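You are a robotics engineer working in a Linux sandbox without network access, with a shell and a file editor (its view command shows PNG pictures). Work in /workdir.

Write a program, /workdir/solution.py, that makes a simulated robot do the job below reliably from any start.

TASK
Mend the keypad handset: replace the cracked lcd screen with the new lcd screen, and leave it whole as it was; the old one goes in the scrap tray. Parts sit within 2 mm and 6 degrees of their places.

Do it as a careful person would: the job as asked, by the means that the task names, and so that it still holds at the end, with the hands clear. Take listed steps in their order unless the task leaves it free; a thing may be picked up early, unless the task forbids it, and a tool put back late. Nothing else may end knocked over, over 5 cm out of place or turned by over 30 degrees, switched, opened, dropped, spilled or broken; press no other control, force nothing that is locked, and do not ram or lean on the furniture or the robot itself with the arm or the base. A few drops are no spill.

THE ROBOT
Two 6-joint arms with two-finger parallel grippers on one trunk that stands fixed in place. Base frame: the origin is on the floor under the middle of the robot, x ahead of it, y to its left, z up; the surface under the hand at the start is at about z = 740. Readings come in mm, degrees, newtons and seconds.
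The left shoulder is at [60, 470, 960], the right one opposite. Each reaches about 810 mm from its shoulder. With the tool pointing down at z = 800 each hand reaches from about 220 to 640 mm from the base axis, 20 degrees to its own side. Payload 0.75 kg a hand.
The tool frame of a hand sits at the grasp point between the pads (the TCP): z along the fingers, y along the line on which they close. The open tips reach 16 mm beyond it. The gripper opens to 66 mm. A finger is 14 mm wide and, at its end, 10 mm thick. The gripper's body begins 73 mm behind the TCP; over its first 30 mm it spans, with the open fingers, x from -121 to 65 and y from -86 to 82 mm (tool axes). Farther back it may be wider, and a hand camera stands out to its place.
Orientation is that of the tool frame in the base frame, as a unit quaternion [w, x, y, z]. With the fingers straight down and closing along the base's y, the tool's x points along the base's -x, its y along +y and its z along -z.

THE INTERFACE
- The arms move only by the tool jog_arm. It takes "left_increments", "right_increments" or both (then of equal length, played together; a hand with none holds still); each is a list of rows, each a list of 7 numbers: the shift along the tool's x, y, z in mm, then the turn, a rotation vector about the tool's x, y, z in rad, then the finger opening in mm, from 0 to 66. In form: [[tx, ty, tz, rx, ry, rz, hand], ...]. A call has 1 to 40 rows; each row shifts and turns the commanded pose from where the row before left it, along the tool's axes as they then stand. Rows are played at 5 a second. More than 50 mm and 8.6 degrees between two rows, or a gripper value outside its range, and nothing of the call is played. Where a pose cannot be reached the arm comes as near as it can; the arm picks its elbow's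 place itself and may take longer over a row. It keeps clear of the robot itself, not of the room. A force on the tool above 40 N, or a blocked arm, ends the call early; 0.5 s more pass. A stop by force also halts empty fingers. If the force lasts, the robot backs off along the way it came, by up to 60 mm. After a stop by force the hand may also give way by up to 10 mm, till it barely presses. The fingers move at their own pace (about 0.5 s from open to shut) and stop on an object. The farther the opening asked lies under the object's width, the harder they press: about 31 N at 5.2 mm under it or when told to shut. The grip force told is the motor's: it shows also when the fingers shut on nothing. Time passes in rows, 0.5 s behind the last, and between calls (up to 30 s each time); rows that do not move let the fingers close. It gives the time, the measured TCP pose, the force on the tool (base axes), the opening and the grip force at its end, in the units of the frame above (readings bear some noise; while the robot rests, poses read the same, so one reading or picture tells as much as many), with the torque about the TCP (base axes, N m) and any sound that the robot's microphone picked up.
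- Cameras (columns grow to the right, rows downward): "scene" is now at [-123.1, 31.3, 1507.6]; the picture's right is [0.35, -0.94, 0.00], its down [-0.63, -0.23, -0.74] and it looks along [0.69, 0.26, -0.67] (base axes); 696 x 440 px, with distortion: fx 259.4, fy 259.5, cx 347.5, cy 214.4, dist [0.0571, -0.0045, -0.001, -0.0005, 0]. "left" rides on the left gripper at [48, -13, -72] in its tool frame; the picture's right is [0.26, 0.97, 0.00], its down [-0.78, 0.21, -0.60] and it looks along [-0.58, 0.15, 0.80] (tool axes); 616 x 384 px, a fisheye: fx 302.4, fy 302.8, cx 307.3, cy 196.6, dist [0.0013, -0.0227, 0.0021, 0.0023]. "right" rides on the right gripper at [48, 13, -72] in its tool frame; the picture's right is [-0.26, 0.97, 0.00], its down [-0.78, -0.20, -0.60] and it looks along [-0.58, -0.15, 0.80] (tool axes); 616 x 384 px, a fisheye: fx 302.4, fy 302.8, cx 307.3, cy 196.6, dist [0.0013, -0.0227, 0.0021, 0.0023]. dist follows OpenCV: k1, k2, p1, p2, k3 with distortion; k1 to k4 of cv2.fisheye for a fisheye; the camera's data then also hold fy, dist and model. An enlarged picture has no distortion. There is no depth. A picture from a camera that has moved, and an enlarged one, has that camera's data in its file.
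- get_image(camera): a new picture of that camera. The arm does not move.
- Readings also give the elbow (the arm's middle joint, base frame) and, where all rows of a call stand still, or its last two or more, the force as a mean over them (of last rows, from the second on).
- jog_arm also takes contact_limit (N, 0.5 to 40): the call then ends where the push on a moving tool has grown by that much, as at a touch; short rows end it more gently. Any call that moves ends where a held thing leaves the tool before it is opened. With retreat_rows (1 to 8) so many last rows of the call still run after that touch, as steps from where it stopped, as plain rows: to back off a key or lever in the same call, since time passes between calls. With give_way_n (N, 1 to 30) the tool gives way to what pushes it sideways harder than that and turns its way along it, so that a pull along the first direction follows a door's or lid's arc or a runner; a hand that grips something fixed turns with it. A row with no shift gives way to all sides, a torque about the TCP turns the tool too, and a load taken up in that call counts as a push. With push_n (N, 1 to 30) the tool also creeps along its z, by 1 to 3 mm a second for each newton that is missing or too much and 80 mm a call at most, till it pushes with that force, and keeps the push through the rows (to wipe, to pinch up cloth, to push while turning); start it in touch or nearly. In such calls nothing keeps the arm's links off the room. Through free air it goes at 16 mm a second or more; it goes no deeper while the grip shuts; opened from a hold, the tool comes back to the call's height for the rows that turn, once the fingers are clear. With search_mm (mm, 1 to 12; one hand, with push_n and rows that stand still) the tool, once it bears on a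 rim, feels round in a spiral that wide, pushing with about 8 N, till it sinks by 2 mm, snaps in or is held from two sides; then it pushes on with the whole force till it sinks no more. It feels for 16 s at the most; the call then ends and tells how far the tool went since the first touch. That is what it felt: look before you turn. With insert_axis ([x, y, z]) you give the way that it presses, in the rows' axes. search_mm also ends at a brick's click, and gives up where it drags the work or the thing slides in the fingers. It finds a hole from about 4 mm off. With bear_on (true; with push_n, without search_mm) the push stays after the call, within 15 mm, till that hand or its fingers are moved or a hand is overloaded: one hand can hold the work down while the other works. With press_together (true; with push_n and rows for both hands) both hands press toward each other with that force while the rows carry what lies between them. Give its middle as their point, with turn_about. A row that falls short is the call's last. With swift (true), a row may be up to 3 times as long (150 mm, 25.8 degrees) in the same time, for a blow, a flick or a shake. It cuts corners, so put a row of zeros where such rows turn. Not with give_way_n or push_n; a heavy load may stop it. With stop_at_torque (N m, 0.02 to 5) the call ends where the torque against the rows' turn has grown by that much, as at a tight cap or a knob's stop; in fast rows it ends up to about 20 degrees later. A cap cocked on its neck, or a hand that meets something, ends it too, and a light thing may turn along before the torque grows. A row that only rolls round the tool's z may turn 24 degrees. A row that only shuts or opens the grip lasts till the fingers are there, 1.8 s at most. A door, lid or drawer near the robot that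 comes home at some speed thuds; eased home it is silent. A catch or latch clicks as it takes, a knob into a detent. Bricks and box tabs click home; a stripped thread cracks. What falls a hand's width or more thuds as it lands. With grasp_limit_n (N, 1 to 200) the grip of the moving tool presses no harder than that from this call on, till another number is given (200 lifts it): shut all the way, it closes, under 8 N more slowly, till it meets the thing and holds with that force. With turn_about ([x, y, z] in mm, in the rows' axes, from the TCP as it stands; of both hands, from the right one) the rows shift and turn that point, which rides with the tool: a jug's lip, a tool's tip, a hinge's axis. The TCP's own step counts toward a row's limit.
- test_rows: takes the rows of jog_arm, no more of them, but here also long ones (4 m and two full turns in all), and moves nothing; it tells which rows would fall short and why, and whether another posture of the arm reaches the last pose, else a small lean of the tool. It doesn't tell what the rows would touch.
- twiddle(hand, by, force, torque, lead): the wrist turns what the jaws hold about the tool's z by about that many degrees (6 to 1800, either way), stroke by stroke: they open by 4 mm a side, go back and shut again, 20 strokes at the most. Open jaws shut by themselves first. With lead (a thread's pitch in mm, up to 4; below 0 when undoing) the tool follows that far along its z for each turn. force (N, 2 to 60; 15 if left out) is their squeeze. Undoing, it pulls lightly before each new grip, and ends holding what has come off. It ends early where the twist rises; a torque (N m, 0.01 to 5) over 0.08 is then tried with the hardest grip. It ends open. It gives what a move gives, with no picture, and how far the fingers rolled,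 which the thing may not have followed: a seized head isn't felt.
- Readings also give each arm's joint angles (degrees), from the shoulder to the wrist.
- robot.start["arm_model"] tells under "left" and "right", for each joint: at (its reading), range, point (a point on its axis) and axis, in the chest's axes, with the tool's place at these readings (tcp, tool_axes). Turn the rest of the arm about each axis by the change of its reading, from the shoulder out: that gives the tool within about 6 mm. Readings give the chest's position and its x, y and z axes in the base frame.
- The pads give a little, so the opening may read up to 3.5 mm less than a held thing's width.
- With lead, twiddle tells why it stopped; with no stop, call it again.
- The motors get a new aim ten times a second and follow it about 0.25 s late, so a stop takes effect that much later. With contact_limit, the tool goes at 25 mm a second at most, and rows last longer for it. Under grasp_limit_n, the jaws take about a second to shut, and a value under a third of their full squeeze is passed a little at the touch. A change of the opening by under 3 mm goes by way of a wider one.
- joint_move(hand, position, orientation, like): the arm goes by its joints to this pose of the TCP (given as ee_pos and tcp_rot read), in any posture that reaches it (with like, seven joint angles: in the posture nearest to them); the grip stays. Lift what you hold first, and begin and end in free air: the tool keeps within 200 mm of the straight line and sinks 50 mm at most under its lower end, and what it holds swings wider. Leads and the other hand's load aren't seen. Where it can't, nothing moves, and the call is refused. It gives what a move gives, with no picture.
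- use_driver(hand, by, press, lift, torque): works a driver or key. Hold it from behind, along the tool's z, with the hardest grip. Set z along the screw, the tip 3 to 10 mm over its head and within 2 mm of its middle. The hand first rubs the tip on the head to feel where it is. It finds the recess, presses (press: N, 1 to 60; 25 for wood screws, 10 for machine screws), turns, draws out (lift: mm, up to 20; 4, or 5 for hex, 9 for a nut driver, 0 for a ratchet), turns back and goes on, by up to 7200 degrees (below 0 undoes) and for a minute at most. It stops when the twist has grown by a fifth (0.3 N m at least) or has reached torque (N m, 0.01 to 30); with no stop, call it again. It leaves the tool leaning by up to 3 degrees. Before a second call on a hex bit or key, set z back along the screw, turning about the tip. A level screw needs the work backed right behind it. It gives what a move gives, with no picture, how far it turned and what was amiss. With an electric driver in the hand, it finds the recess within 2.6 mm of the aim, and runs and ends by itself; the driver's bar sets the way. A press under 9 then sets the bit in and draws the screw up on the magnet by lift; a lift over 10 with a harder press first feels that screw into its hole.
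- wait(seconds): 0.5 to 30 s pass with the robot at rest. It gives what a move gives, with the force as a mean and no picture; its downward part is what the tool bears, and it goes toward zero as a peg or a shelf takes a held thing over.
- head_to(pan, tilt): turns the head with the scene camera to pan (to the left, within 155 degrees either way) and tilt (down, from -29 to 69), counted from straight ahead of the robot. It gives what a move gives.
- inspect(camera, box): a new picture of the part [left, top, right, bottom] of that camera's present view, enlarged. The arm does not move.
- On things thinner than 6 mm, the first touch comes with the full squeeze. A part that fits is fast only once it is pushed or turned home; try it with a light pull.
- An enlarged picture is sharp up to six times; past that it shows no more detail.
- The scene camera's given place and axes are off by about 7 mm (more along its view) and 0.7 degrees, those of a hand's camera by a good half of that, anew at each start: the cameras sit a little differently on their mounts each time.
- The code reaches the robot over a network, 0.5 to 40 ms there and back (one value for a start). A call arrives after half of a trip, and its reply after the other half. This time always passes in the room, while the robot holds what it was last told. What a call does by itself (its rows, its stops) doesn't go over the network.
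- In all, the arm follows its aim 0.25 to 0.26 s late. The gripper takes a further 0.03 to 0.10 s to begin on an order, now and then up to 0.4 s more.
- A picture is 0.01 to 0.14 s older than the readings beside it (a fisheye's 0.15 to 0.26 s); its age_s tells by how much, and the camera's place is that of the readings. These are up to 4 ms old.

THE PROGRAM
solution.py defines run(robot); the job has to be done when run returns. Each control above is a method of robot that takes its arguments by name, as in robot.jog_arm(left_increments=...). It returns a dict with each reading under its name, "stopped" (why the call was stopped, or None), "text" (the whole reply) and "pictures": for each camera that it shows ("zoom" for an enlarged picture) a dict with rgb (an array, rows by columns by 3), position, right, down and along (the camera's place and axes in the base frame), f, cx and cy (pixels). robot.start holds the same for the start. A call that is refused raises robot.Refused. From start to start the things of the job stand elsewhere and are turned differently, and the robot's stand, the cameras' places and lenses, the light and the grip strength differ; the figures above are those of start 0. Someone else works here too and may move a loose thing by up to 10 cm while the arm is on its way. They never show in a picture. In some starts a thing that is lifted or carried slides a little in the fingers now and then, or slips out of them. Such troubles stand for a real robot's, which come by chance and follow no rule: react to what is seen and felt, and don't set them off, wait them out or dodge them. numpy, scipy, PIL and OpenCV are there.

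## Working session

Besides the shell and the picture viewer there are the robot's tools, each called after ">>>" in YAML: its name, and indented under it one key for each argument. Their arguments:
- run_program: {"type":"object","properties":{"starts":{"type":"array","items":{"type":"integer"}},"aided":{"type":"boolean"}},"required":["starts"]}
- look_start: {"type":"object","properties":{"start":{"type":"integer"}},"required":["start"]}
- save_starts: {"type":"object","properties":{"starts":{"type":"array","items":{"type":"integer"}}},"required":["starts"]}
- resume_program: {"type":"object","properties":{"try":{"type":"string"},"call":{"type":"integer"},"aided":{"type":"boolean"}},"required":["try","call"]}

Start 0 reads:
time: 0.0
left_ee_pos: [329.8, 127.4, 1015.6]
left_tcp_rot: [-0.007, 0.003, 1.0, 0.009]
left_force: [0.1, 0.9, -0.3]
left_moment: [-0.02, 0.04, -0.02]
left_opening: 65.8
left_gripper_force: 0.1
left_joint angles: [51.8, 16.2, 0.0, 76.9, 0.0, 88.2, 51.5]
left_elbow: [146.3, 359.9, 1231.1]
right_ee_pos: [332.4, -117.8, 1025.8]
right_tcp_rot: [-0.007, -0.002, 1.0, -0.009]
right_force: [-1.0, -0.1, -0.5]
right_moment: [0.0, -0.02, -0.01]
right_opening: 66.1
right_gripper_force: 0.1
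right_joint angles: [52.3, 18.1, 0.0, 72.1, 0.0, 91.1, 52.0]
right_elbow: [154.0, -351.4, 1227.1]
chest position: [0.1, -0.1, 960.0]
chest axes: [[1.0, -0.0002, 0.0], [0.0002, 1.0, 0.0], [0.0, 0.0, 1.0]]
head pan, tilt: [20.5, 42.2]
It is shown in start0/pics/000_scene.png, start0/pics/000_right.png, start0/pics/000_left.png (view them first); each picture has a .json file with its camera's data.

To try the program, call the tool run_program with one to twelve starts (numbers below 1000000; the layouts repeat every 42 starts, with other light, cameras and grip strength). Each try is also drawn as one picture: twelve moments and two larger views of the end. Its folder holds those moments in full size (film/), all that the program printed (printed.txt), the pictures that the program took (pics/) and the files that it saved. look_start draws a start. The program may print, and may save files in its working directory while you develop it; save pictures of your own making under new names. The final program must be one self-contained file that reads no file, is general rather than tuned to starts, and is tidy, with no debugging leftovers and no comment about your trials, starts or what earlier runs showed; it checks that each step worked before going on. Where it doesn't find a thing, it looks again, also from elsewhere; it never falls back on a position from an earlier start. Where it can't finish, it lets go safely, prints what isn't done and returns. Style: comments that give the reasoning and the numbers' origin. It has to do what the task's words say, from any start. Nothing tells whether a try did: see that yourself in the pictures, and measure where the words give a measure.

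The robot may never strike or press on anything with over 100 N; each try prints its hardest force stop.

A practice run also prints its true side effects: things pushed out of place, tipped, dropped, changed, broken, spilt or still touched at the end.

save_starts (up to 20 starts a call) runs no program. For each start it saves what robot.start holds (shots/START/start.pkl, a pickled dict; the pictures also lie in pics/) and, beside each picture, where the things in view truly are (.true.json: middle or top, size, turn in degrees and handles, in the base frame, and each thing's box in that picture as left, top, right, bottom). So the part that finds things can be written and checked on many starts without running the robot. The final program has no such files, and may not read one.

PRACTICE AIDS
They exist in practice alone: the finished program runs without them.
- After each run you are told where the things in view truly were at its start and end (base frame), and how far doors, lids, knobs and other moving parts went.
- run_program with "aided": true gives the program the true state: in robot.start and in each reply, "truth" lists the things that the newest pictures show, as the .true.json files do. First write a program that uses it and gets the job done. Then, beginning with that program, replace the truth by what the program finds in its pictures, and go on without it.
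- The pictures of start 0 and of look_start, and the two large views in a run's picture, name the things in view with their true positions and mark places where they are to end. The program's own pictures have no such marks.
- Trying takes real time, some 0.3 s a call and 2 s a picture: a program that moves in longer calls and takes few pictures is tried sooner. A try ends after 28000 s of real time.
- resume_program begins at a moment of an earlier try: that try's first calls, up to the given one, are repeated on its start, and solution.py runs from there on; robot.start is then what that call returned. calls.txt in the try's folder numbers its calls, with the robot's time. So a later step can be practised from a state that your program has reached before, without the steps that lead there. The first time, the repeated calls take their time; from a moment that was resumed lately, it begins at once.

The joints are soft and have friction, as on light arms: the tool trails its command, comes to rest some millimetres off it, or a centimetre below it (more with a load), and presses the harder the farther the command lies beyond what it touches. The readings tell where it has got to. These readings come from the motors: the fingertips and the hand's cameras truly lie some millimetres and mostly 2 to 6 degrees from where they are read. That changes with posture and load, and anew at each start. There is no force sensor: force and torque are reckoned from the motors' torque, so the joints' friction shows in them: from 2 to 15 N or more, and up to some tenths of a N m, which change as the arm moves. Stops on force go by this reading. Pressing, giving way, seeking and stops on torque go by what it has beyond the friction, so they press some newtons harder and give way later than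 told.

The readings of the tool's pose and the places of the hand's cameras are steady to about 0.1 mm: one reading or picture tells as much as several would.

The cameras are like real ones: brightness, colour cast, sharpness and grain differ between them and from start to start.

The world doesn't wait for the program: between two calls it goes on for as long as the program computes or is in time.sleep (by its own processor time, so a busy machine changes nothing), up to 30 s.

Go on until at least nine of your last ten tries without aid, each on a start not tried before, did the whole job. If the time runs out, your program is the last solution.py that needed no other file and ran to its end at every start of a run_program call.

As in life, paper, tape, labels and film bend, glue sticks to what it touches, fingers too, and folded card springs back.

```bash
cd /workdir; ls -laR . | head -50; cat start0/pics/*.json; nproc; free -g; python3 -c "import cv2, numpy, scipy; print(cv2.__version__, numpy.__version__, scipy.__version__)"
```

```text
.:
total 16
drwxr-xr-x  4 agent agent 4096 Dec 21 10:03 .
drwxr-xr-x 22 root  root  4096 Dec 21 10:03 ..
drwxr-xr-x  2 agent agent 4096 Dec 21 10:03 pics
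drwxr-xr-x  3 agent agent 4096 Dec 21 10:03 start0

./pics:
total 8
drwxr-xr-x 2 agent agent 4096 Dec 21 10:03 .
drwxr-xr-x 4 agent agent 4096 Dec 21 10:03 ..

./start0:
total 12
drwxr-xr-x 3 agent agent 4096 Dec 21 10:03 .
drwxr-xr-x 4 agent agent 4096 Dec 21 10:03 ..
drwxr-xr-x 2 agent agent 4096 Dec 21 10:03 pics

./start0/pics:
total 1000
drwxr-xr-x 2 agent agent   4096 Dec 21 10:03 .
drwxr-xr-x 3 agent agent   4096 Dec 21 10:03 ..
-rw-r--r-- 1 agent agent    269 Jan  1  1970 000_left.json
-rw-r--r-- 1 agent agent 310341 Jan  1  1970 000_left.png
-rw-r--r-- 1 agent agent    274 Jan  1  1970 000_right.json
-rw-r--r-- 1 agent agent 316816 Jan  1  1970 000_right.png
-rw-r--r-- 1 agent agent    272 Jan  1  1970 000_scene.json
-rw-r--r-- 1 agent agent 372711 Jan  1  1970 000_scene.png
{"position": [282.2, 112.4, 1088.3], "right": [-0.2508, 0.9678, 0.0209], "down": [0.7846, 0.1905, 0.59], "along": [0.567, 0.1643, -0.8072], "f": 302.4, "cx": 307.3, "cy": 196.6, "fy": 302.8, "dist": [0.0013, -0.0227, 0.0021, 0.0023], "model": "fisheye", "age_s": 0.183}{"position": [284.4, -104.2, 1098.7], "right": [0.2522, 0.9675, -0.0198], "down": [0.7844, -0.1923, 0.5897], "along": [0.5666, -0.1643, -0.8074], "f": 302.4, "cx": 307.3, "cy": 196.6, "fy": 302.8, "dist": [0.0013, -0.0227, 0.0021, 0.0023], "model": "fisheye", "age_s": 0.18}{"position": [-123.1, 31.3, 1507.6], "right": [0.3494, -0.937, 0.0], "down": [-0.629, -0.2346, -0.7412], "along": [0.6945, 0.259, -0.6713], "f": 259.4, "cx": 347.5, "cy": 214.4, "fy": 259.5, "dist": [0.0571, -0.0045, -0.001, -0.0005, 0], "model": "radial", "age_s": 0.041}2
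               total        used        free      shared  buff/cache   available
Mem:               3           0           3           0           0           3
Swap:              0           0           0
4.12.0 2.3.5 1.16.1
```

View /workdir/start0/pics/000_scene.png

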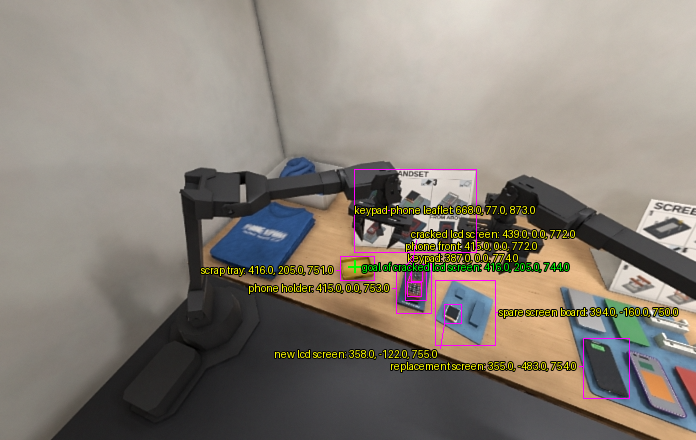

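View /workdir/start0/pics/000_right.png

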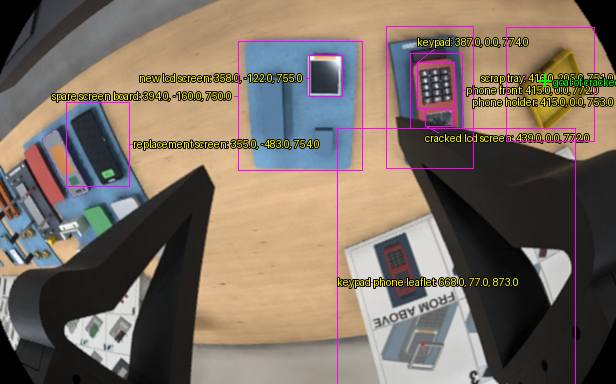

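View /workdir/start0/pics/000_left.png

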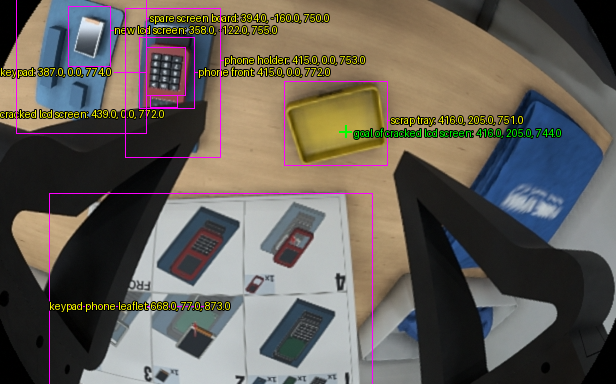

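>>> save_starts:
  starts: [0,1,2,3,4,5,6,7,8,9,10,11,12,13,14,15,16,17,18,19]

```text
shots/0: start.pkl, pics/000_scene.true.json, pics/000_right.true.json, pics/000_left.true.json
shots/1: start.pkl, pics/000_scene.true.json, pics/000_right.true.json, pics/000_left.true.json
shots/2: start.pkl, pics/000_scene.true.json, pics/000_right.true.json, pics/000_left.true.json
shots/3: start.pkl, pics/000_scene.true.json, pics/000_right.true.json, pics/000_left.true.json
shots/4: start.pkl, pics/000_scene.true.json, pics/000_right.true.json, pics/000_left.true.json
shots/5: start.pkl, pics/000_scene.true.json, pics/000_right.true.json, pics/000_left.true.json
shots/6: start.pkl, pics/000_scene.true.json, pics/000_right.true.json, pics/000_left.true.json
shots/7: start.pkl, pics/000_scene.true.json, pics/000_right.true.json, pics/000_left.true.json
shots/8: start.pkl, pics/000_scene.true.json, pics/000_right.true.json, pics/000_left.true.json
shots/9: start.pkl, pics/000_scene.true.json, pics/000_right.true.json, pics/000_left.true.json
shots/10: start.pkl, pics/000_scene.true.json, pics/000_right.true.json, pics/000_left.true.json
shots/11: start.pkl, pics/000_scene.true.json, pics/000_right.true.json, pics/000_left.true.json
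shots/12: start.pkl, pics/000_scene.true.json, pics/000_right.true.json, pics/000_left.true.json
shots/13: start.pkl, pics/000_scene.true.json, pics/000_right.true.json, pics/000_left.true.json
shots/14: start.pkl, pics/000_scene.true.json, pics/000_right.true.json, pics/000_left.true.json
shots/15: start.pkl, pics/000_scene.true.json, pics/000_right.true.json, pics/000_left.true.json
shots/16: start.pkl, pics/000_scene.true.json, pics/000_right.true.json, pics/000_left.true.json
shots/17: start.pkl, pics/000_scene.true.json, pics/000_right.true.json, pics/000_left.true.json
shots/18: start.pkl, pics/000_scene.true.json, pics/000_right.true.json, pics/000_left.true.json
shots/19: start.pkl, pics/000_scene.true.json, pics/000_right.true.json, pics/000_left.true.json
```

```bash
cd /workdir; ls -R shots | head -30; cat shots/0/pics/*scene*.true.json
```

```text
shots:
0
1
10
11
12
13
14
15
16
17
18
19
2
3
4
5
6
7
8
9

shots/0:
pics
start.pkl

shots/0/pics:
000_left.json
000_left.png
000_left.true.json
{"time_s": 0.0, "things": [{"name": "new lcd screen", "centre": [358.0, -122.0, 755.0], "size": [36.0, 46.0, 4.0], "yaw": -104.0, "tilt": 0, "foot_top_z": [753.0, 757.0], "box": [444, 304, 461, 323]}, {"name": "keypad", "centre": [387.0, 0.0, 774.0], "size": [40.0, 44.0, 7.0], "yaw": -90.0, "tilt": 0, "foot_top_z": [770.0, 777.0], "box": [407, 282, 421, 296]}, {"name": "phone front", "centre": [415.0, 0.0, 772.0], "size": [50.0, 115.0, 8.0], "yaw": -90.0, "tilt": 0, "foot_top_z": [768.0, 776.0], "box": [405, 267, 426, 300]}, {"name": "cracked lcd screen", "centre": [439.0, 0.0, 772.0], "size": [36.0, 46.0, 4.0], "yaw": -90.0, "tilt": 0, "foot_top_z": [770.0, 774.0], "box": [411, 270, 422, 281]}, {"name": "scrap", "top": [416.0, 205.0, 744.0], "size": [104.0, 74.0], "yaw": -59.0},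 {"name": "spare screen board", "centre": [394.0, -160.0, 750.0], "size": [130.0, 170.0, 20.0], "yaw": -104.0, "tilt": 0, "foot_top_z": [740.0, 760.0], "box": [435, 280, 495, 345]}, {"name": "scrap tray", "centre": [416.0, 205.0, 751.0], "size": [110.0, 80.0, 22.0], "yaw": -59.0, "tilt": 0, "foot_top_z": [740.0, 762.0], "box": [340, 256, 374, 280]}, {"name": "phone holder", "centre": [415.0, 0.0, 753.0], "size": [84.0, 160.0, 27.0], "yaw": -90.0, "tilt": 0, "foot_top_z": [740.0, 767.0], "box": [396, 264, 431, 313]}, {"name": "keypad phone leaflet", "centre": [668.0, 77.0, 873.0], "size": [420.0, 193.0, 265.0], "yaw": -74.0, "tilt": 0, "foot_top_z": [740.0, 1005.0], "box": [354, 169, 476, 252]}, {"name": "replacement screen", "centre": [355.0, -483.0, 754.0], "size": [57.0, 125.0, 2.0], "yaw": -90.0, "tilt": 0, "foot_top_z": [753.0, 755.0], "box": [583, 338, 629, 398]}]}
```

```bash
cd /workdir; python3 -c "
import json,pickle
for s in range(20):
    d={}
    for c in ['scene','left','right']:
        for t in json.load(open(f'shots/{s}/pics/000_{c}.true.json'))['things']:
            d[t['name']]=t
    st=pickle.load(open(f'shots/{s}/start.pkl','rb'))
    print('---',s, st.get('head pan, tilt'), st['left_ee_pos'], st['right_ee_pos'])
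    for n,t in sorted(d.items()):
        print('   ',n,t.get('centre',t.get('top')),t['size'],t['yaw'],t.get('foot_top_z'))
"
python3 -c "
import pickle
st=pickle.load(open('/workdir/shots/0/start.pkl','rb'))
for k,v in st.items():
    if k=='pictures':
        for c,p in v.items(): print(c,{a:(b if a!='rgb' else b.shape) for a,b in p.items()})
    else: print(k,':',v)
"
```

```text
--- 0 [20.5, 42.2] [329.8, 127.4, 1015.6] [332.4, -117.8, 1025.8]
    cracked lcd screen [439.0, 0.0, 772.0] [36.0, 46.0, 4.0] -90.0 [770.0, 774.0]
    keypad [387.0, 0.0, 774.0] [40.0, 44.0, 7.0] -90.0 [770.0, 777.0]
    keypad phone leaflet [668.0, 77.0, 873.0] [420.0, 193.0, 265.0] -74.0 [740.0, 1005.0]
    new lcd screen [358.0, -122.0, 755.0] [36.0, 46.0, 4.0] -104.0 [753.0, 757.0]
    phone front [415.0, 0.0, 772.0] [50.0, 115.0, 8.0] -90.0 [768.0, 776.0]
    phone holder [415.0, 0.0, 753.0] [84.0, 160.0, 27.0] -90.0 [740.0, 767.0]
    replacement screen [355.0, -483.0, 754.0] [57.0, 125.0, 2.0] -90.0 [753.0, 755.0]
    scrap [416.0, 205.0, 744.0] [104.0, 74.0] -59.0 None
    scrap tray [416.0, 205.0, 751.0] [110.0, 80.0, 22.0] -59.0 [740.0, 762.0]
    spare screen board [394.0, -160.0, 750.0] [130.0, 170.0, 20.0] -104.0 [740.0, 760.0]
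--- 1 [-1.2, 42.9] [281.8, 64.6, 1050.6] [365.2, -202.1, 1036.3]
    cracked lcd screen [489.0, -50.0, 772.0] [36.0, 46.0, 4.0] -90.0 [770.0, 774.0]
    keypad [437.0, -50.0, 774.0] [40.0, 44.0, 7.0] -90.0 [770.0, 777.0]
    new lcd screen [429.0, -179.0, 755.0] [36.0, 46.0, 4.0] -99.0 [753.0, 757.0]
    phone front [465.0, -50.0, 772.0] [50.0, 115.0, 8.0] -90.0 [768.0, 776.0]
    phone holder [465.0, -50.0, 753.0] [84.0, 160.0, 27.0] -90.0 [740.0, 767.0]
    replacement screen [405.0, -533.0, 754.0] [57.0, 125.0, 2.0] -90.0 [753.0, 755.0]
    scrap [496.0, 109.0, 744.0] [104.0, 74.0] -61.0 None
    scrap tray [496.0, 109.0, 751.0] [110.0, 80.0, 22.0] -61.0 [740.0, 762.0]
    spare screen board [468.0, -214.0, 750.0] [130.0, 170.0, 20.0] -99.0 [740.0, 760.0]
--- 2 [20.0, 52.8] [337.9, 103.2, 1008.9] [398.0, -267.2, 1001.9]
    cracked lcd screen [389.0, -50.0, 772.0] [36.0, 46.0, 4.0] -90.0 [770.0, 774.0]
    foam pad [465.0, -625.0, 755.0] [60.0, 128.0, 5.0] -90.0 [753.0, 758.0]
    keypad [337.0, -50.0, 774.0] [40.0, 44.0, 7.0] -90.0 [770.0, 777.0]
    keypad phone [365.0, -50.0, 767.0] [47.0, 112.0, 10.0] -90.0 [762.0, 772.0]
    keypad phone leaflet [700.0, -173.0, 873.0] [420.0, 193.0, 265.0] -73.0 [740.0, 1005.0]
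    new lcd screen [298.0, -186.0, 755.0] [36.0, 46.0, 4.0] -107.0 [753.0, 757.0]
    phone board [385.0, -625.0, 746.0] [266.0, 314.0, 13.0] -90.0 [740.0, 753.0]
    phone front [365.0, -50.0, 772.0] [50.0, 115.0, 8.0] -90.0 [768.0, 776.0]
    phone holder [365.0, -50.0, 753.0] [84.0, 160.0, 27.0] -90.0 [740.0, 767.0]
    pressure plate [465.0, -533.0, 757.0] [60.0, 128.0, 8.0] -90.0 [753.0, 761.0]
    purple phone [305.0, -625.0, 757.0] [60.0, 128.0, 8.0] -90.0 [753.0, 761.0]
    replacement screen [305.0, -533.0, 754.0] [57.0, 125.0, 2.0] -90.0 [753.0, 755.0]
    scrap [403.0, 137.0, 744.0] [104.0, 74.0] -127.0 None
    scrap tray [403.0, 137.0, 751.0] [110.0, 80.0, 22.0] -127.0 [740.0, 762.0]
    screen bezel [389.0, -50.0, 773.0] [41.0, 51.0, 5.0] -90.0 [770.0, 775.0]
    spare screen board [332.0, -225.0, 750.0] [130.0, 170.0, 20.0] -107.0 [740.0, 760.0]
--- 3 [-22.2, 57.7] [347.2, 63.2, 1032.7] [443.2, -336.3, 988.1]
    cracked lcd screen [489.0, -100.0, 772.0] [36.0, 46.0, 4.0] -90.0 [770.0, 774.0]
    foam pad [565.0, -675.0, 755.0] [60.0, 128.0, 5.0] -90.0 [753.0, 758.0]
    keypad [437.0, -100.0, 774.0] [40.0, 44.0, 7.0] -90.0 [770.0, 777.0]
    keypad phone [465.0, -100.0, 767.0] [47.0, 112.0, 10.0] -90.0 [762.0, 772.0]
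    keypad phone leaflet [789.0, -232.0, 873.0] [420.0, 193.0, 265.0] -106.0 [740.0, 1005.0]
    new lcd screen [408.0, -206.0, 755.0] [36.0, 46.0, 4.0] -91.0 [753.0, 757.0]
    phone board [485.0, -675.0, 746.0] [266.0, 314.0, 13.0] -90.0 [740.0, 753.0]
    phone front [465.0, -100.0, 772.0] [50.0, 115.0, 8.0] -90.0 [768.0, 776.0]
    phone holder [465.0, -100.0, 753.0] [84.0, 160.0, 27.0] -90.0 [740.0, 767.0]
    pressure plate [565.0, -583.0, 757.0] [60.0, 128.0, 8.0] -90.0 [753.0, 761.0]
    purple phone [405.0, -675.0, 757.0] [60.0, 128.0, 8.0] -90.0 [753.0, 761.0]
    replacement screen [405.0, -583.0, 754.0] [57.0, 125.0, 2.0] -90.0 [753.0, 755.0]
    scrap [402.0, 105.0, 744.0] [104.0, 74.0] -87.0 None
    scrap tray [402.0, 105.0, 751.0] [110.0, 80.0, 22.0] -87.0 [740.0, 762.0]
    screen bezel [489.0, -100.0, 773.0] [41.0, 51.0, 5.0] -90.0 [770.0, 775.0]
    spare screen board [451.0, -235.0, 750.0] [130.0, 170.0, 20.0] -91.0 [740.0, 760.0]
--- 4 [13.8, 65.6] [329.0, 129.2, 984.6] [378.0, -177.3, 994.4]
    cracked lcd screen [389.0, 0.0, 772.0] [36.0, 46.0, 4.0] -90.0 [770.0, 774.0]
    keypad [337.0, 0.0, 774.0] [40.0, 44.0, 7.0] -90.0 [770.0, 777.0]
    keypad phone [365.0, 0.0, 767.0] [47.0, 112.0, 10.0] -90.0 [762.0, 772.0]
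    keypad phone leaflet [701.0, 13.0, 873.0] [420.0, 193.0, 265.0] -108.0 [740.0, 1005.0]
    new lcd screen [346.0, -142.0, 755.0] [36.0, 46.0, 4.0] -118.0 [753.0, 757.0]
    phone front [365.0, 0.0, 772.0] [50.0, 115.0, 8.0] -90.0 [768.0, 776.0]
    phone holder [365.0, 0.0, 753.0] [84.0, 160.0, 27.0] -90.0 [740.0, 767.0]
    pressure plate [465.0, -483.0, 757.0] [60.0, 128.0, 8.0] -90.0 [753.0, 761.0]
    replacement screen [305.0, -483.0, 754.0] [57.0, 125.0, 2.0] -90.0 [753.0, 755.0]
    scrap [390.0, 197.0, 744.0] [104.0, 74.0] -117.0 None
    scrap tray [390.0, 197.0, 751.0] [110.0, 80.0, 22.0] -117.0 [740.0, 762.0]
    spare screen board [372.0, -187.0, 750.0] [130.0, 170.0, 20.0] -118.0 [740.0, 760.0]
--- 5 [7.9, 52.9] [393.4, 275.9, 979.4] [341.0, -85.2, 989.1]
    cracked lcd screen [389.0, 50.0, 772.0] [36.0, 46.0, 4.0] -90.0 [770.0, 774.0]
    folded blue t-shirt [411.0, 638.0, 749.0] [286.0, 372.0, 20.0] -91.0 [736.0, 762.0]
    keypad [337.0, 50.0, 774.0] [40.0, 44.0, 7.0] -90.0 [770.0, 777.0]
    keypad phone [365.0, 50.0, 767.0] [47.0, 112.0, 10.0] -90.0 [762.0, 772.0]
    keypad phone leaflet [676.0, 100.0, 873.0] [420.0, 193.0, 265.0] -85.0 [740.0, 1005.0]
    new lcd screen [374.0, -130.0, 755.0] [36.0, 46.0, 4.0] -70.0 [753.0, 757.0]
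    phone front [365.0, 50.0, 772.0] [50.0, 115.0, 8.0] -90.0 [768.0, 776.0]
    phone holder [365.0, 50.0, 753.0] [84.0, 160.0, 27.0] -90.0 [740.0, 767.0]
    pressure plate [465.0, -433.0, 757.0] [60.0, 128.0, 8.0] -90.0 [753.0, 761.0]
    replacement screen [305.0, -433.0, 754.0] [57.0, 125.0, 2.0] -90.0 [753.0, 755.0]
    scrap [365.0, 198.0, 744.0] [104.0, 74.0] -130.0 None
    scrap tray [365.0, 198.0, 751.0] [110.0, 80.0, 22.0] -130.0 [740.0, 762.0]
    screen bezel [389.0, 50.0, 773.0] [41.0, 51.0, 5.0] -90.0 [770.0, 775.0]
    spare screen board [425.0, -141.0, 750.0] [130.0, 170.0, 20.0] -70.0 [740.0, 760.0]
--- 6 [4.9, 54.8] [268.1, 111.9, 1077.3] [335.0, -108.8, 977.0]
    cracked lcd screen [389.0, 0.0, 772.0] [36.0, 46.0, 4.0] -90.0 [770.0, 774.0]
    keypad [337.0, 0.0, 774.0] [40.0, 44.0, 7.0] -90.0 [770.0, 777.0]
    keypad phone leaflet [635.0, -46.0, 873.0] [420.0, 193.0, 265.0] -86.0 [740.0, 1005.0]
    new lcd screen [321.0, -147.0, 755.0] [36.0, 46.0, 4.0] -76.0 [753.0, 757.0]
    phone front [365.0, 0.0, 772.0] [50.0, 115.0, 8.0] -90.0 [768.0, 776.0]
    phone holder [365.0, 0.0, 753.0] [84.0, 160.0, 27.0] -90.0 [740.0, 767.0]
    replacement screen [305.0, -483.0, 754.0] [57.0, 125.0, 2.0] -90.0 [753.0, 755.0]
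    scrap [323.0, 161.0, 744.0] [104.0, 74.0] -68.0 None
    scrap tray [323.0, 161.0, 751.0] [110.0, 80.0, 22.0] -68.0 [740.0, 762.0]
    spare screen board [371.0, -163.0, 750.0] [130.0, 170.0, 20.0] -76.0 [740.0, 760.0]
--- 7 [-5.3, 55.8] [378.4, 176.4, 1000.2] [322.3, -144.1, 1041.0]
    cracked lcd screen [439.0, 0.0, 772.0] [36.0, 46.0, 4.0] -90.0 [770.0, 774.0]
    keypad [387.0, 0.0, 774.0] [40.0, 44.0, 7.0] -90.0 [770.0, 777.0]
    keypad phone [415.0, 0.0, 767.0] [47.0, 112.0, 10.0] -90.0 [762.0, 772.0]
    keypad phone leaflet [727.0, 110.0, 873.0] [420.0, 193.0, 265.0] -74.0 [740.0, 1005.0]
    new lcd screen [393.0, -171.0, 755.0] [36.0, 46.0, 4.0] -79.0 [753.0, 757.0]
    phone front [415.0, 0.0, 772.0] [50.0, 115.0, 8.0] -90.0 [768.0, 776.0]
    phone holder [415.0, 0.0, 753.0] [84.0, 160.0, 27.0] -90.0 [740.0, 767.0]
    replacement screen [355.0, -483.0, 754.0] [57.0, 125.0, 2.0] -90.0 [753.0, 755.0]
    scrap [361.0, 173.0, 744.0] [104.0, 74.0] -92.0 None
    scrap tray [361.0, 173.0, 751.0] [110.0, 80.0, 22.0] -92.0 [740.0, 762.0]
    spare screen board [442.0, -190.0, 750.0] [130.0, 170.0, 20.0] -79.0 [740.0, 760.0]
--- 8 [-9.7, 63.0] [330.8, 125.4, 989.4] [358.2, -214.2, 1053.9]
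    cracked lcd screen [489.0, -50.0, 772.0] [36.0, 46.0, 4.0] -90.0 [770.0, 774.0]
    keypad [437.0, -50.0, 774.0] [40.0, 44.0, 7.0] -90.0 [770.0, 777.0]
    keypad phone [465.0, -50.0, 767.0] [47.0, 112.0, 10.0] -90.0 [762.0, 772.0]
    new lcd screen [472.0, -186.0, 755.0] [36.0, 46.0, 4.0] -84.0 [753.0, 757.0]
    phone front [465.0, -50.0, 772.0] [50.0, 115.0, 8.0] -90.0 [768.0, 776.0]
    phone holder [465.0, -50.0, 753.0] [84.0, 160.0, 27.0] -90.0 [740.0, 767.0]
    replacement screen [405.0, -533.0, 754.0] [57.0, 125.0, 2.0] -90.0 [753.0, 755.0]
    scrap [480.0, 140.0, 744.0] [104.0, 74.0] -66.0 None
    scrap tray [480.0, 140.0, 751.0] [110.0, 80.0, 22.0] -66.0 [740.0, 762.0]
    spare screen board [519.0, -209.0, 750.0] [130.0, 170.0, 20.0] -84.0 [740.0, 760.0]
--- 9 [23.8, 68.8] [337.0, 107.4, 1045.2] [371.2, -190.4, 1006.7]
    cracked lcd screen [389.0, 0.0, 772.0] [36.0, 46.0, 4.0] -90.0 [770.0, 774.0]
    keypad [337.0, 0.0, 774.0] [40.0, 44.0, 7.0] -90.0 [770.0, 777.0]
    keypad phone [365.0, 0.0, 767.0] [47.0, 112.0, 10.0] -90.0 [762.0, 772.0]
    keypad phone leaflet [636.0, -29.0, 873.0] [420.0, 193.0, 265.0] -105.0 [740.0, 1005.0]
    new lcd screen [322.0, -175.0, 755.0] [36.0, 46.0, 4.0] -81.0 [753.0, 757.0]
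    phone front [365.0, 0.0, 772.0] [50.0, 115.0, 8.0] -90.0 [768.0, 776.0]
    phone holder [365.0, 0.0, 753.0] [84.0, 160.0, 27.0] -90.0 [740.0, 767.0]
    pressure plate [465.0, -483.0, 757.0] [60.0, 128.0, 8.0] -90.0 [753.0, 761.0]
    replacement screen [305.0, -483.0, 754.0] [57.0, 125.0, 2.0] -90.0 [753.0, 755.0]
    scrap [316.0, 139.0, 744.0] [104.0, 74.0] -112.0 None
    scrap tray [316.0, 139.0, 751.0] [110.0, 80.0, 22.0] -112.0 [740.0, 762.0]
    spare screen board [370.0, -196.0, 750.0] [130.0, 170.0, 20.0] -81.0 [740.0, 760.0]
--- 10 [16.8, 63.7] [287.5, 24.2, 1032.2] [434.2, -323.2, 996.5]
    cracked lcd screen [389.0, -100.0, 772.0] [36.0, 46.0, 4.0] -90.0 [770.0, 774.0]
    foam pad [465.0, -675.0, 755.0] [60.0, 128.0, 5.0] -90.0 [753.0, 758.0]
    keypad [337.0, -100.0, 774.0] [40.0, 44.0, 7.0] -90.0 [770.0, 777.0]
    keypad phone [365.0, -100.0, 767.0] [47.0, 112.0, 10.0] -90.0 [762.0, 772.0]
    keypad phone leaflet [696.0, -87.0, 873.0] [420.0, 193.0, 265.0] -95.0 [740.0, 1005.0]
    new lcd screen [333.0, -230.0, 755.0] [36.0, 46.0, 4.0] -108.0 [753.0, 757.0]
    phone board [385.0, -675.0, 746.0] [266.0, 314.0, 13.0] -90.0 [740.0, 753.0]
    phone front [365.0, -100.0, 772.0] [50.0, 115.0, 8.0] -90.0 [768.0, 776.0]
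    phone holder [365.0, -100.0, 753.0] [84.0, 160.0, 27.0] -90.0 [740.0, 767.0]
    pressure plate [465.0, -583.0, 757.0] [60.0, 128.0, 8.0] -90.0 [753.0, 761.0]
    purple phone [305.0, -675.0, 757.0] [60.0, 128.0, 8.0] -90.0 [753.0, 761.0]
    replacement screen [305.0, -583.0, 754.0] [57.0, 125.0, 2.0] -90.0 [753.0, 755.0]
    scrap [382.0, 98.0, 744.0] [104.0, 74.0] -75.0 None
    scrap tray [382.0, 98.0, 751.0] [110.0, 80.0, 22.0] -75.0 [740.0, 762.0]
    screen bezel [389.0, -100.0, 773.0] [41.0, 51.0, 5.0] -90.0 [770.0, 775.0]
    spare screen board [366.0, -270.0, 750.0] [130.0, 170.0, 20.0] -108.0 [740.0, 760.0]
--- 11 [-14.2, 38.0] [334.9, 110.8, 975.2] [378.9, -248.0, 1062.7]
    cracked lcd screen [489.0, -50.0, 772.0] [36.0, 46.0, 4.0] -90.0 [770.0, 774.0]
    keypad [437.0, -50.0, 774.0] [40.0, 44.0, 7.0] -90.0 [770.0, 777.0]
    keypad phone [465.0, -50.0, 767.0] [47.0, 112.0, 10.0] -90.0 [762.0, 772.0]
    new lcd screen [497.0, -239.0, 755.0] [36.0, 46.0, 4.0] -62.0 [753.0, 757.0]
    phone front [465.0, -50.0, 772.0] [50.0, 115.0, 8.0] -90.0 [768.0, 776.0]
    phone holder [465.0, -50.0, 753.0] [84.0, 160.0, 27.0] -90.0 [740.0, 767.0]
    replacement screen [405.0, -533.0, 754.0] [57.0, 125.0, 2.0] -90.0 [753.0, 755.0]
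    scrap [500.0, 115.0, 744.0] [104.0, 74.0] -102.0 None
    scrap tray [500.0, 115.0, 751.0] [110.0, 80.0, 22.0] -102.0 [740.0, 762.0]
    spare screen board [549.0, -243.0, 750.0] [130.0, 170.0, 20.0] -62.0 [740.0, 760.0]
--- 12 [4.2, 41.3] [348.2, 58.1, 993.5] [428.7, -292.0, 1034.0]
    cracked lcd screen [439.0, -100.0, 772.0] [36.0, 46.0, 4.0] -90.0 [770.0, 774.0]
    keypad [387.0, -100.0, 774.0] [40.0, 44.0, 7.0] -90.0 [770.0, 777.0]
    keypad phone [415.0, -100.0, 767.0] [47.0, 112.0, 10.0] -90.0 [762.0, 772.0]
    keypad phone leaflet [710.0, -25.0, 873.0] [420.0, 193.0, 265.0] -104.0 [740.0, 1005.0]
    new lcd screen [362.0, -279.0, 755.0] [36.0, 46.0, 4.0] -73.0 [753.0, 757.0]
    phone front [415.0, -100.0, 772.0] [50.0, 115.0, 8.0] -90.0 [768.0, 776.0]
    phone holder [415.0, -100.0, 753.0] [84.0, 160.0, 27.0] -90.0 [740.0, 767.0]
    pressure plate [515.0, -583.0, 757.0] [60.0, 128.0, 8.0] -90.0 [753.0, 761.0]
    replacement screen [355.0, -583.0, 754.0] [57.0, 125.0, 2.0] -90.0 [753.0, 755.0]
    scrap [435.0, 80.0, 744.0] [104.0, 74.0] -65.0 None
    scrap tray [435.0, 80.0, 751.0] [110.0, 80.0, 22.0] -65.0 [740.0, 762.0]
    spare screen board [412.0, -293.0, 750.0] [130.0, 170.0, 20.0] -73.0 [740.0, 760.0]
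--- 13 [14.0, 64.9] [349.6, 47.6, 982.1] [360.9, -210.1, 1030.6]
    cracked lcd screen [489.0, -100.0, 772.0] [36.0, 46.0, 4.0] -90.0 [770.0, 774.0]
    keypad [437.0, -100.0, 774.0] [40.0, 44.0, 7.0] -90.0 [770.0, 777.0]
    new lcd screen [420.0, -256.0, 755.0] [36.0, 46.0, 4.0] -105.0 [753.0, 757.0]
    phone front [465.0, -100.0, 772.0] [50.0, 115.0, 8.0] -90.0 [768.0, 776.0]
    phone holder [465.0, -100.0, 753.0] [84.0, 160.0, 27.0] -90.0 [740.0, 767.0]
    scrap [475.0, 108.0, 744.0] [104.0, 74.0] -68.0 None
    scrap tray [475.0, 108.0, 751.0] [110.0, 80.0, 22.0] -68.0 [740.0, 762.0]
    spare screen board [456.0, -294.0, 750.0] [130.0, 170.0, 20.0] -105.0 [740.0, 760.0]
--- 14 [10.8, 46.2] [272.1, 98.7, 1055.9] [314.1, -161.3, 1063.0]
    cracked lcd screen [439.0, 0.0, 772.0] [36.0, 46.0, 4.0] -90.0 [770.0, 774.0]
    keypad [387.0, 0.0, 774.0] [40.0, 44.0, 7.0] -90.0 [770.0, 777.0]
    new lcd screen [329.0, -144.0, 755.0] [36.0, 46.0, 4.0] -75.0 [753.0, 757.0]
    phone front [415.0, 0.0, 772.0] [50.0, 115.0, 8.0] -90.0 [768.0, 776.0]
    phone holder [415.0, 0.0, 753.0] [84.0, 160.0, 27.0] -90.0 [740.0, 767.0]
    replacement screen [355.0, -483.0, 754.0] [57.0, 125.0, 2.0] -90.0 [753.0, 755.0]
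    scrap [397.0, 145.0, 744.0] [104.0, 74.0] -63.0 None
    scrap tray [397.0, 145.0, 751.0] [110.0, 80.0, 22.0] -63.0 [740.0, 762.0]
    spare screen board [379.0, -160.0, 750.0] [130.0, 170.0, 20.0] -75.0 [740.0, 760.0]
--- 15 [12.7, 44.7] [338.2, 101.2, 988.8] [410.4, -293.8, 983.4]
    cracked lcd screen [389.0, -50.0, 772.0] [36.0, 46.0, 4.0] -90.0 [770.0, 774.0]
    foam pad [465.0, -625.0, 755.0] [60.0, 128.0, 5.0] -90.0 [753.0, 758.0]
    keypad [337.0, -50.0, 774.0] [40.0, 44.0, 7.0] -90.0 [770.0, 777.0]
    keypad phone [365.0, -50.0, 767.0] [47.0, 112.0, 10.0] -90.0 [762.0, 772.0]
    keypad phone leaflet [729.0, -103.0, 873.0] [420.0, 193.0, 265.0] -101.0 [740.0, 1005.0]
    new lcd screen [311.0, -229.0, 755.0] [36.0, 46.0, 4.0] -92.0 [753.0, 757.0]
    phone board [385.0, -625.0, 746.0] [266.0, 314.0, 13.0] -90.0 [740.0, 753.0]
    phone front [365.0, -50.0, 772.0] [50.0, 115.0, 8.0] -90.0 [768.0, 776.0]
    phone holder [365.0, -50.0, 753.0] [84.0, 160.0, 27.0] -90.0 [740.0, 767.0]
    pressure plate [465.0, -533.0, 757.0] [60.0, 128.0, 8.0] -90.0 [753.0, 761.0]
    purple phone [305.0, -625.0, 757.0] [60.0, 128.0, 8.0] -90.0 [753.0, 761.0]
    replacement screen [305.0, -533.0, 754.0] [57.0, 125.0, 2.0] -90.0 [753.0, 755.0]
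    scrap [356.0, 127.0, 744.0] [104.0, 74.0] -119.0 None
    scrap tray [356.0, 127.0, 751.0] [110.0, 80.0, 22.0] -119.0 [740.0, 762.0]
    screen bezel [389.0, -50.0, 773.0] [41.0, 51.0, 5.0] -90.0 [770.0, 775.0]
    spare screen board [355.0, -259.0, 750.0] [130.0, 170.0, 20.0] -92.0 [740.0, 760.0]
--- 16 [-15.9, 52.3] [314.2, 163.0, 1081.2] [283.3, -53.8, 1054.9]
    cracked lcd screen [439.0, 50.0, 772.0] [36.0, 46.0, 4.0] -90.0 [770.0, 774.0]
    keypad [387.0, 50.0, 774.0] [40.0, 44.0, 7.0] -90.0 [770.0, 777.0]
    new lcd screen [320.0, -89.0, 755.0] [36.0, 46.0, 4.0] -106.0 [753.0, 757.0]
    phone front [415.0, 50.0, 772.0] [50.0, 115.0, 8.0] -90.0 [768.0, 776.0]
    phone holder [415.0, 50.0, 753.0] [84.0, 160.0, 27.0] -90.0 [740.0, 767.0]
    scrap [375.0, 229.0, 744.0] [104.0, 74.0] -85.0 None
    scrap tray [375.0, 229.0, 751.0] [110.0, 80.0, 22.0] -85.0 [740.0, 762.0]
    spare screen board [354.0, -128.0, 750.0] [130.0, 170.0, 20.0] -106.0 [740.0, 760.0]
--- 17 [-6.0, 47.3] [347.7, 59.0, 982.7] [326.3, -299.3, 1078.4]
    cracked lcd screen [539.0, -150.0, 772.0] [36.0, 46.0, 4.0] -90.0 [770.0, 774.0]
    keypad [487.0, -150.0, 774.0] [40.0, 44.0, 7.0] -90.0 [770.0, 777.0]
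    new lcd screen [439.0, -264.0, 755.0] [36.0, 46.0, 4.0] -115.0 [753.0, 757.0]
    phone front [515.0, -150.0, 772.0] [50.0, 115.0, 8.0] -90.0 [768.0, 776.0]
    phone holder [515.0, -150.0, 753.0] [84.0, 160.0, 27.0] -90.0 [740.0, 767.0]
    scrap [478.0, 20.0, 744.0] [104.0, 74.0] -77.0 None
    scrap tray [478.0, 20.0, 751.0] [110.0, 80.0, 22.0] -77.0 [740.0, 762.0]
    spare screen board [467.0, -308.0, 750.0] [130.0, 170.0, 20.0] -115.0 [740.0, 760.0]
--- 18 [3.9, 46.2] [350.5, 31.7, 952.1] [358.9, -304.8, 1004.3]
    cracked lcd screen [439.0, -150.0, 772.0] [36.0, 46.0, 4.0] -90.0 [770.0, 774.0]
    keypad [387.0, -150.0, 774.0] [40.0, 44.0, 7.0] -90.0 [770.0, 777.0]
    keypad phone [415.0, -150.0, 767.0] [47.0, 112.0, 10.0] -90.0 [762.0, 772.0]
    keypad phone leaflet [682.0, -212.0, 873.0] [420.0, 193.0, 265.0] -74.0 [740.0, 1005.0]
    new lcd screen [354.0, -257.0, 755.0] [36.0, 46.0, 4.0] -94.0 [753.0, 757.0]
    phone front [415.0, -150.0, 772.0] [50.0, 115.0, 8.0] -90.0 [768.0, 776.0]
    phone holder [415.0, -150.0, 753.0] [84.0, 160.0, 27.0] -90.0 [740.0, 767.0]
    pressure plate [515.0, -633.0, 757.0] [60.0, 128.0, 8.0] -90.0 [753.0, 761.0]
    replacement screen [355.0, -633.0, 754.0] [57.0, 125.0, 2.0] -90.0 [753.0, 755.0]
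    scrap [382.0, 11.0, 744.0] [104.0, 74.0] -125.0 None
    scrap tray [382.0, 11.0, 751.0] [110.0, 80.0, 22.0] -125.0 [740.0, 762.0]
    spare screen board [396.0, -287.0, 750.0] [130.0, 170.0, 20.0] -94.0 [740.0, 760.0]
--- 19 [-17.6, 48.4] [346.4, 66.9, 985.1] [342.6, -239.0, 1071.2]
    cracked lcd screen [439.0, -100.0, 772.0] [36.0, 46.0, 4.0] -90.0 [770.0, 774.0]
    keypad [387.0, -100.0, 774.0] [40.0, 44.0, 7.0] -90.0 [770.0, 777.0]
    keypad phone [415.0, -100.0, 767.0] [47.0, 112.0, 10.0] -90.0 [762.0, 772.0]
    keypad phone leaflet [711.0, -136.0, 873.0] [420.0, 193.0, 265.0] -95.0 [740.0, 1005.0]
    new lcd screen [351.0, -235.0, 755.0] [36.0, 46.0, 4.0] -118.0 [753.0, 757.0]
    phone front [415.0, -100.0, 772.0] [50.0, 115.0, 8.0] -90.0 [768.0, 776.0]
    phone holder [415.0, -100.0, 753.0] [84.0, 160.0, 27.0] -90.0 [740.0, 767.0]
    scrap [396.0, 41.0, 744.0] [104.0, 74.0] -118.0 None
    scrap tray [396.0, 41.0, 751.0] [110.0, 80.0, 22.0] -118.0 [740.0, 762.0]
    spare screen board [376.0, -281.0, 750.0] [130.0, 170.0, 20.0] -118.0 [740.0, 760.0]
stopped : None
text : time: 0.0
left_ee_pos: [329.8, 127.4, 1015.6]
left_tcp_rot: [-0.007, 0.003, 1.0, 0.009]
left_force: [0.1, 0.9, -0.3]
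left_moment: [-0.02, 0.04, -0.02]
left_opening: 65.8
left_gripper_force: 0.1
left_joint angles: [51.8, 16.2, 0.0, 76.9, 0.0, 88.2, 51.5]
left_elbow: [146.3, 359.9, 1231.1]
right_ee_pos: [332.4, -117.8, 1025.8]
right_tcp_rot: [-0.007, -0.002, 1.0, -0.009]
right_force: [-1.0, -0.1, -0.5]
right_moment: [0.0, -0.02, -0.01]
right_opening: 66.1
right_gripper_force: 0.1
right_joint angles: [52.3, 18.1, 0.0, 72.1, 0.0, 91.1, 52.0]
right_elbow: [154.0, -351.4, 1227.1]
chest position: [0.1, -0.1, 960.0]
chest axes: [[1.0, -0.0002, 0.0], [0.0002, 1.0, 0.0], [0.0, 0.0, 1.0]]
head pan, tilt: [20.5, 42.2]
time : 0.0
left_ee_pos : [329.8, 127.4, 1015.6]
left_tcp_rot : [-0.007, 0.003, 1.0, 0.009]
left_force : [0.1, 0.9, -0.3]
left_moment : [-0.02, 0.04, -0.02]
left_opening : 65.8
left_gripper_force : 0.1
left_joint angles : [51.8, 16.2, 0.0, 76.9, 0.0, 88.2, 51.5]
left_elbow : [146.3, 359.9, 1231.1]
right_ee_pos : [332.4, -117.8, 1025.8]
right_tcp_rot : [-0.007, -0.002, 1.0, -0.009]
right_force : [-1.0, -0.1, -0.5]
right_moment : [0.0, -0.02, -0.01]
right_opening : 66.1
right_gripper_force : 0.1
right_joint angles : [52.3, 18.1, 0.0, 72.1, 0.0, 91.1, 52.0]
right_elbow : [154.0, -351.4, 1227.1]
chest position : [0.1, -0.1, 960.0]
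chest axes : [[1.0, -0.0002, 0.0], [0.0002, 1.0, 0.0], [0.0, 0.0, 1.0]]
head pan, tilt : [20.5, 42.2]
scene {'position': array([-123.1,   31.3, 1507.6]), 'right': array([ 0.3494, -0.937 ,  0.    ]), 'down': array([-0.629 , -0.2346, -0.7412]), 'along': array([ 0.6945,  0.259 , -0.6713]), 'f': 259.4, 'cx': 347.5, 'cy': 214.4, 'fy': 259.5, 'dist': array([ 0.0571, -0.0045, -0.001 , -0.0005,  0.    ]), 'model': 'radial', 'age_s': 0.041, 'rgb': (440, 696, 3)}
right {'position': array([ 284.4, -104.2, 1098.7]), 'right': array([ 0.2522,  0.9675, -0.0198]), 'down': array([ 0.7844, -0.1923,  0.5897]), 'along': array([ 0.5666, -0.1643, -0.8074]), 'f': 302.4, 'cx': 307.3, 'cy': 196.6, 'fy': 302.8, 'dist': array([ 0.0013, -0.0227,  0.0021,  0.0023]), 'model': 'fisheye', 'age_s': 0.18, 'rgb': (384, 616, 3)}
left {'position': array([ 282.2,  112.4, 1088.3]), 'right': array([-0.2508,  0.9678,  0.0209]), 'down': array([0.7846, 0.1905, 0.59  ]), 'along': array([ 0.567 ,  0.1643, -0.8072]), 'f': 302.4, 'cx': 307.3, 'cy': 196.6, 'fy': 302.8, 'dist': array([ 0.0013, -0.0227,  0.0021,  0.0023]), 'model': 'fisheye', 'age_s': 0.183, 'rgb': (384, 616, 3)}
arm_model : {'left': {'at': [51.78, 16.2, 0.0, 76.9, 0.04, 88.19, 51.48], 'range': [[-175.0, 175.0], [-104.0, 70.0], [0.0, 0.0], [2.0, 178.0], [-175.0, 175.0], [-105.0, 126.0], [-175.0, 175.0]], 'point': [[60.0, 470.0, -48.0], [60.0, 470.0, 0.0], [60.0, 470.0, 0.0], [147.2, 359.3, 271.5], [270.7, 202.4, 260.7], [332.5, 124.0, 255.3], [331.0, 125.8, 150.6]], 'axis': [[0.0, 0.0, -1.0], [0.7857, 0.6186, 0.0], [0.0, 0.0, 0.0], [0.7857, 0.6186, 0.0], [-0.6177, 0.7845, 0.054], [0.7857, 0.6187, -0.0007], [0.0145, -0.0172, 0.9997]], 'slides': [False, False, False, False, False, False, False], 'tcp': [329.7, 127.4, 55.6], 'tool_axes': [[-0.9999, 0.0044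, 0.0137], [0.0046, 0.9998, 0.0171], [-0.0137, 0.0172, -0.9998]]}, 'right': {'at': [52.28, 18.08, 0.0, 72.1, 0.03, 91.14, 52.0], 'range': [[-175.0, 175.0], [-104.0, 70.0], [0.0, 0.0], [2.0, 178.0], [-175.0, 175.0], [-105.0, 126.0], [-175.0, 175.0]], 'point': [[60.0, -470.0, -48.1], [60.0, -470.0, 0.0], [60.0, -470.0, 0.0], [151.6, -351.6, 266.7], [273.9, -193.3, 266.1], [335.1, -114.2, 265.7], [333.6, -116.1, 161.0]], 'axis': [[0.0, 0.0, 1.0], [-0.7911, 0.6117, 0.0], [0.0, 0.0, 0.0], [-0.7911, 0.6117, 0.0], [0.6117, 0.7911, -0.0032], [-0.7911, 0.6117, 0.0005], [-0.0145, -0.0179, -0.9997]], 'slides': [False, False, False, False, False, False, False], 'tcp': [332.3, -117.8, 66.0], 'tool_axes': [[-0.9999, -0.0041, 0.0137], [-0.0043, 0.9998, -0.0178], [-0.0137, -0.0179, -0.9997]]}}
```

```bash
cd /workdir; python3 -c "
from PIL import Image
ims=[Image.open(f'shots/{s}/pics/000_scene.png') for s in range(9)]
W,H=ims[0].size
m=Image.new('RGB',(W*3,H*3))
for i,im in enumerate(ims): m.paste(im,((i%3)*W,(i//3)*H))
m.save('/tmp/m.png')
"
```

```text
(no output)
```

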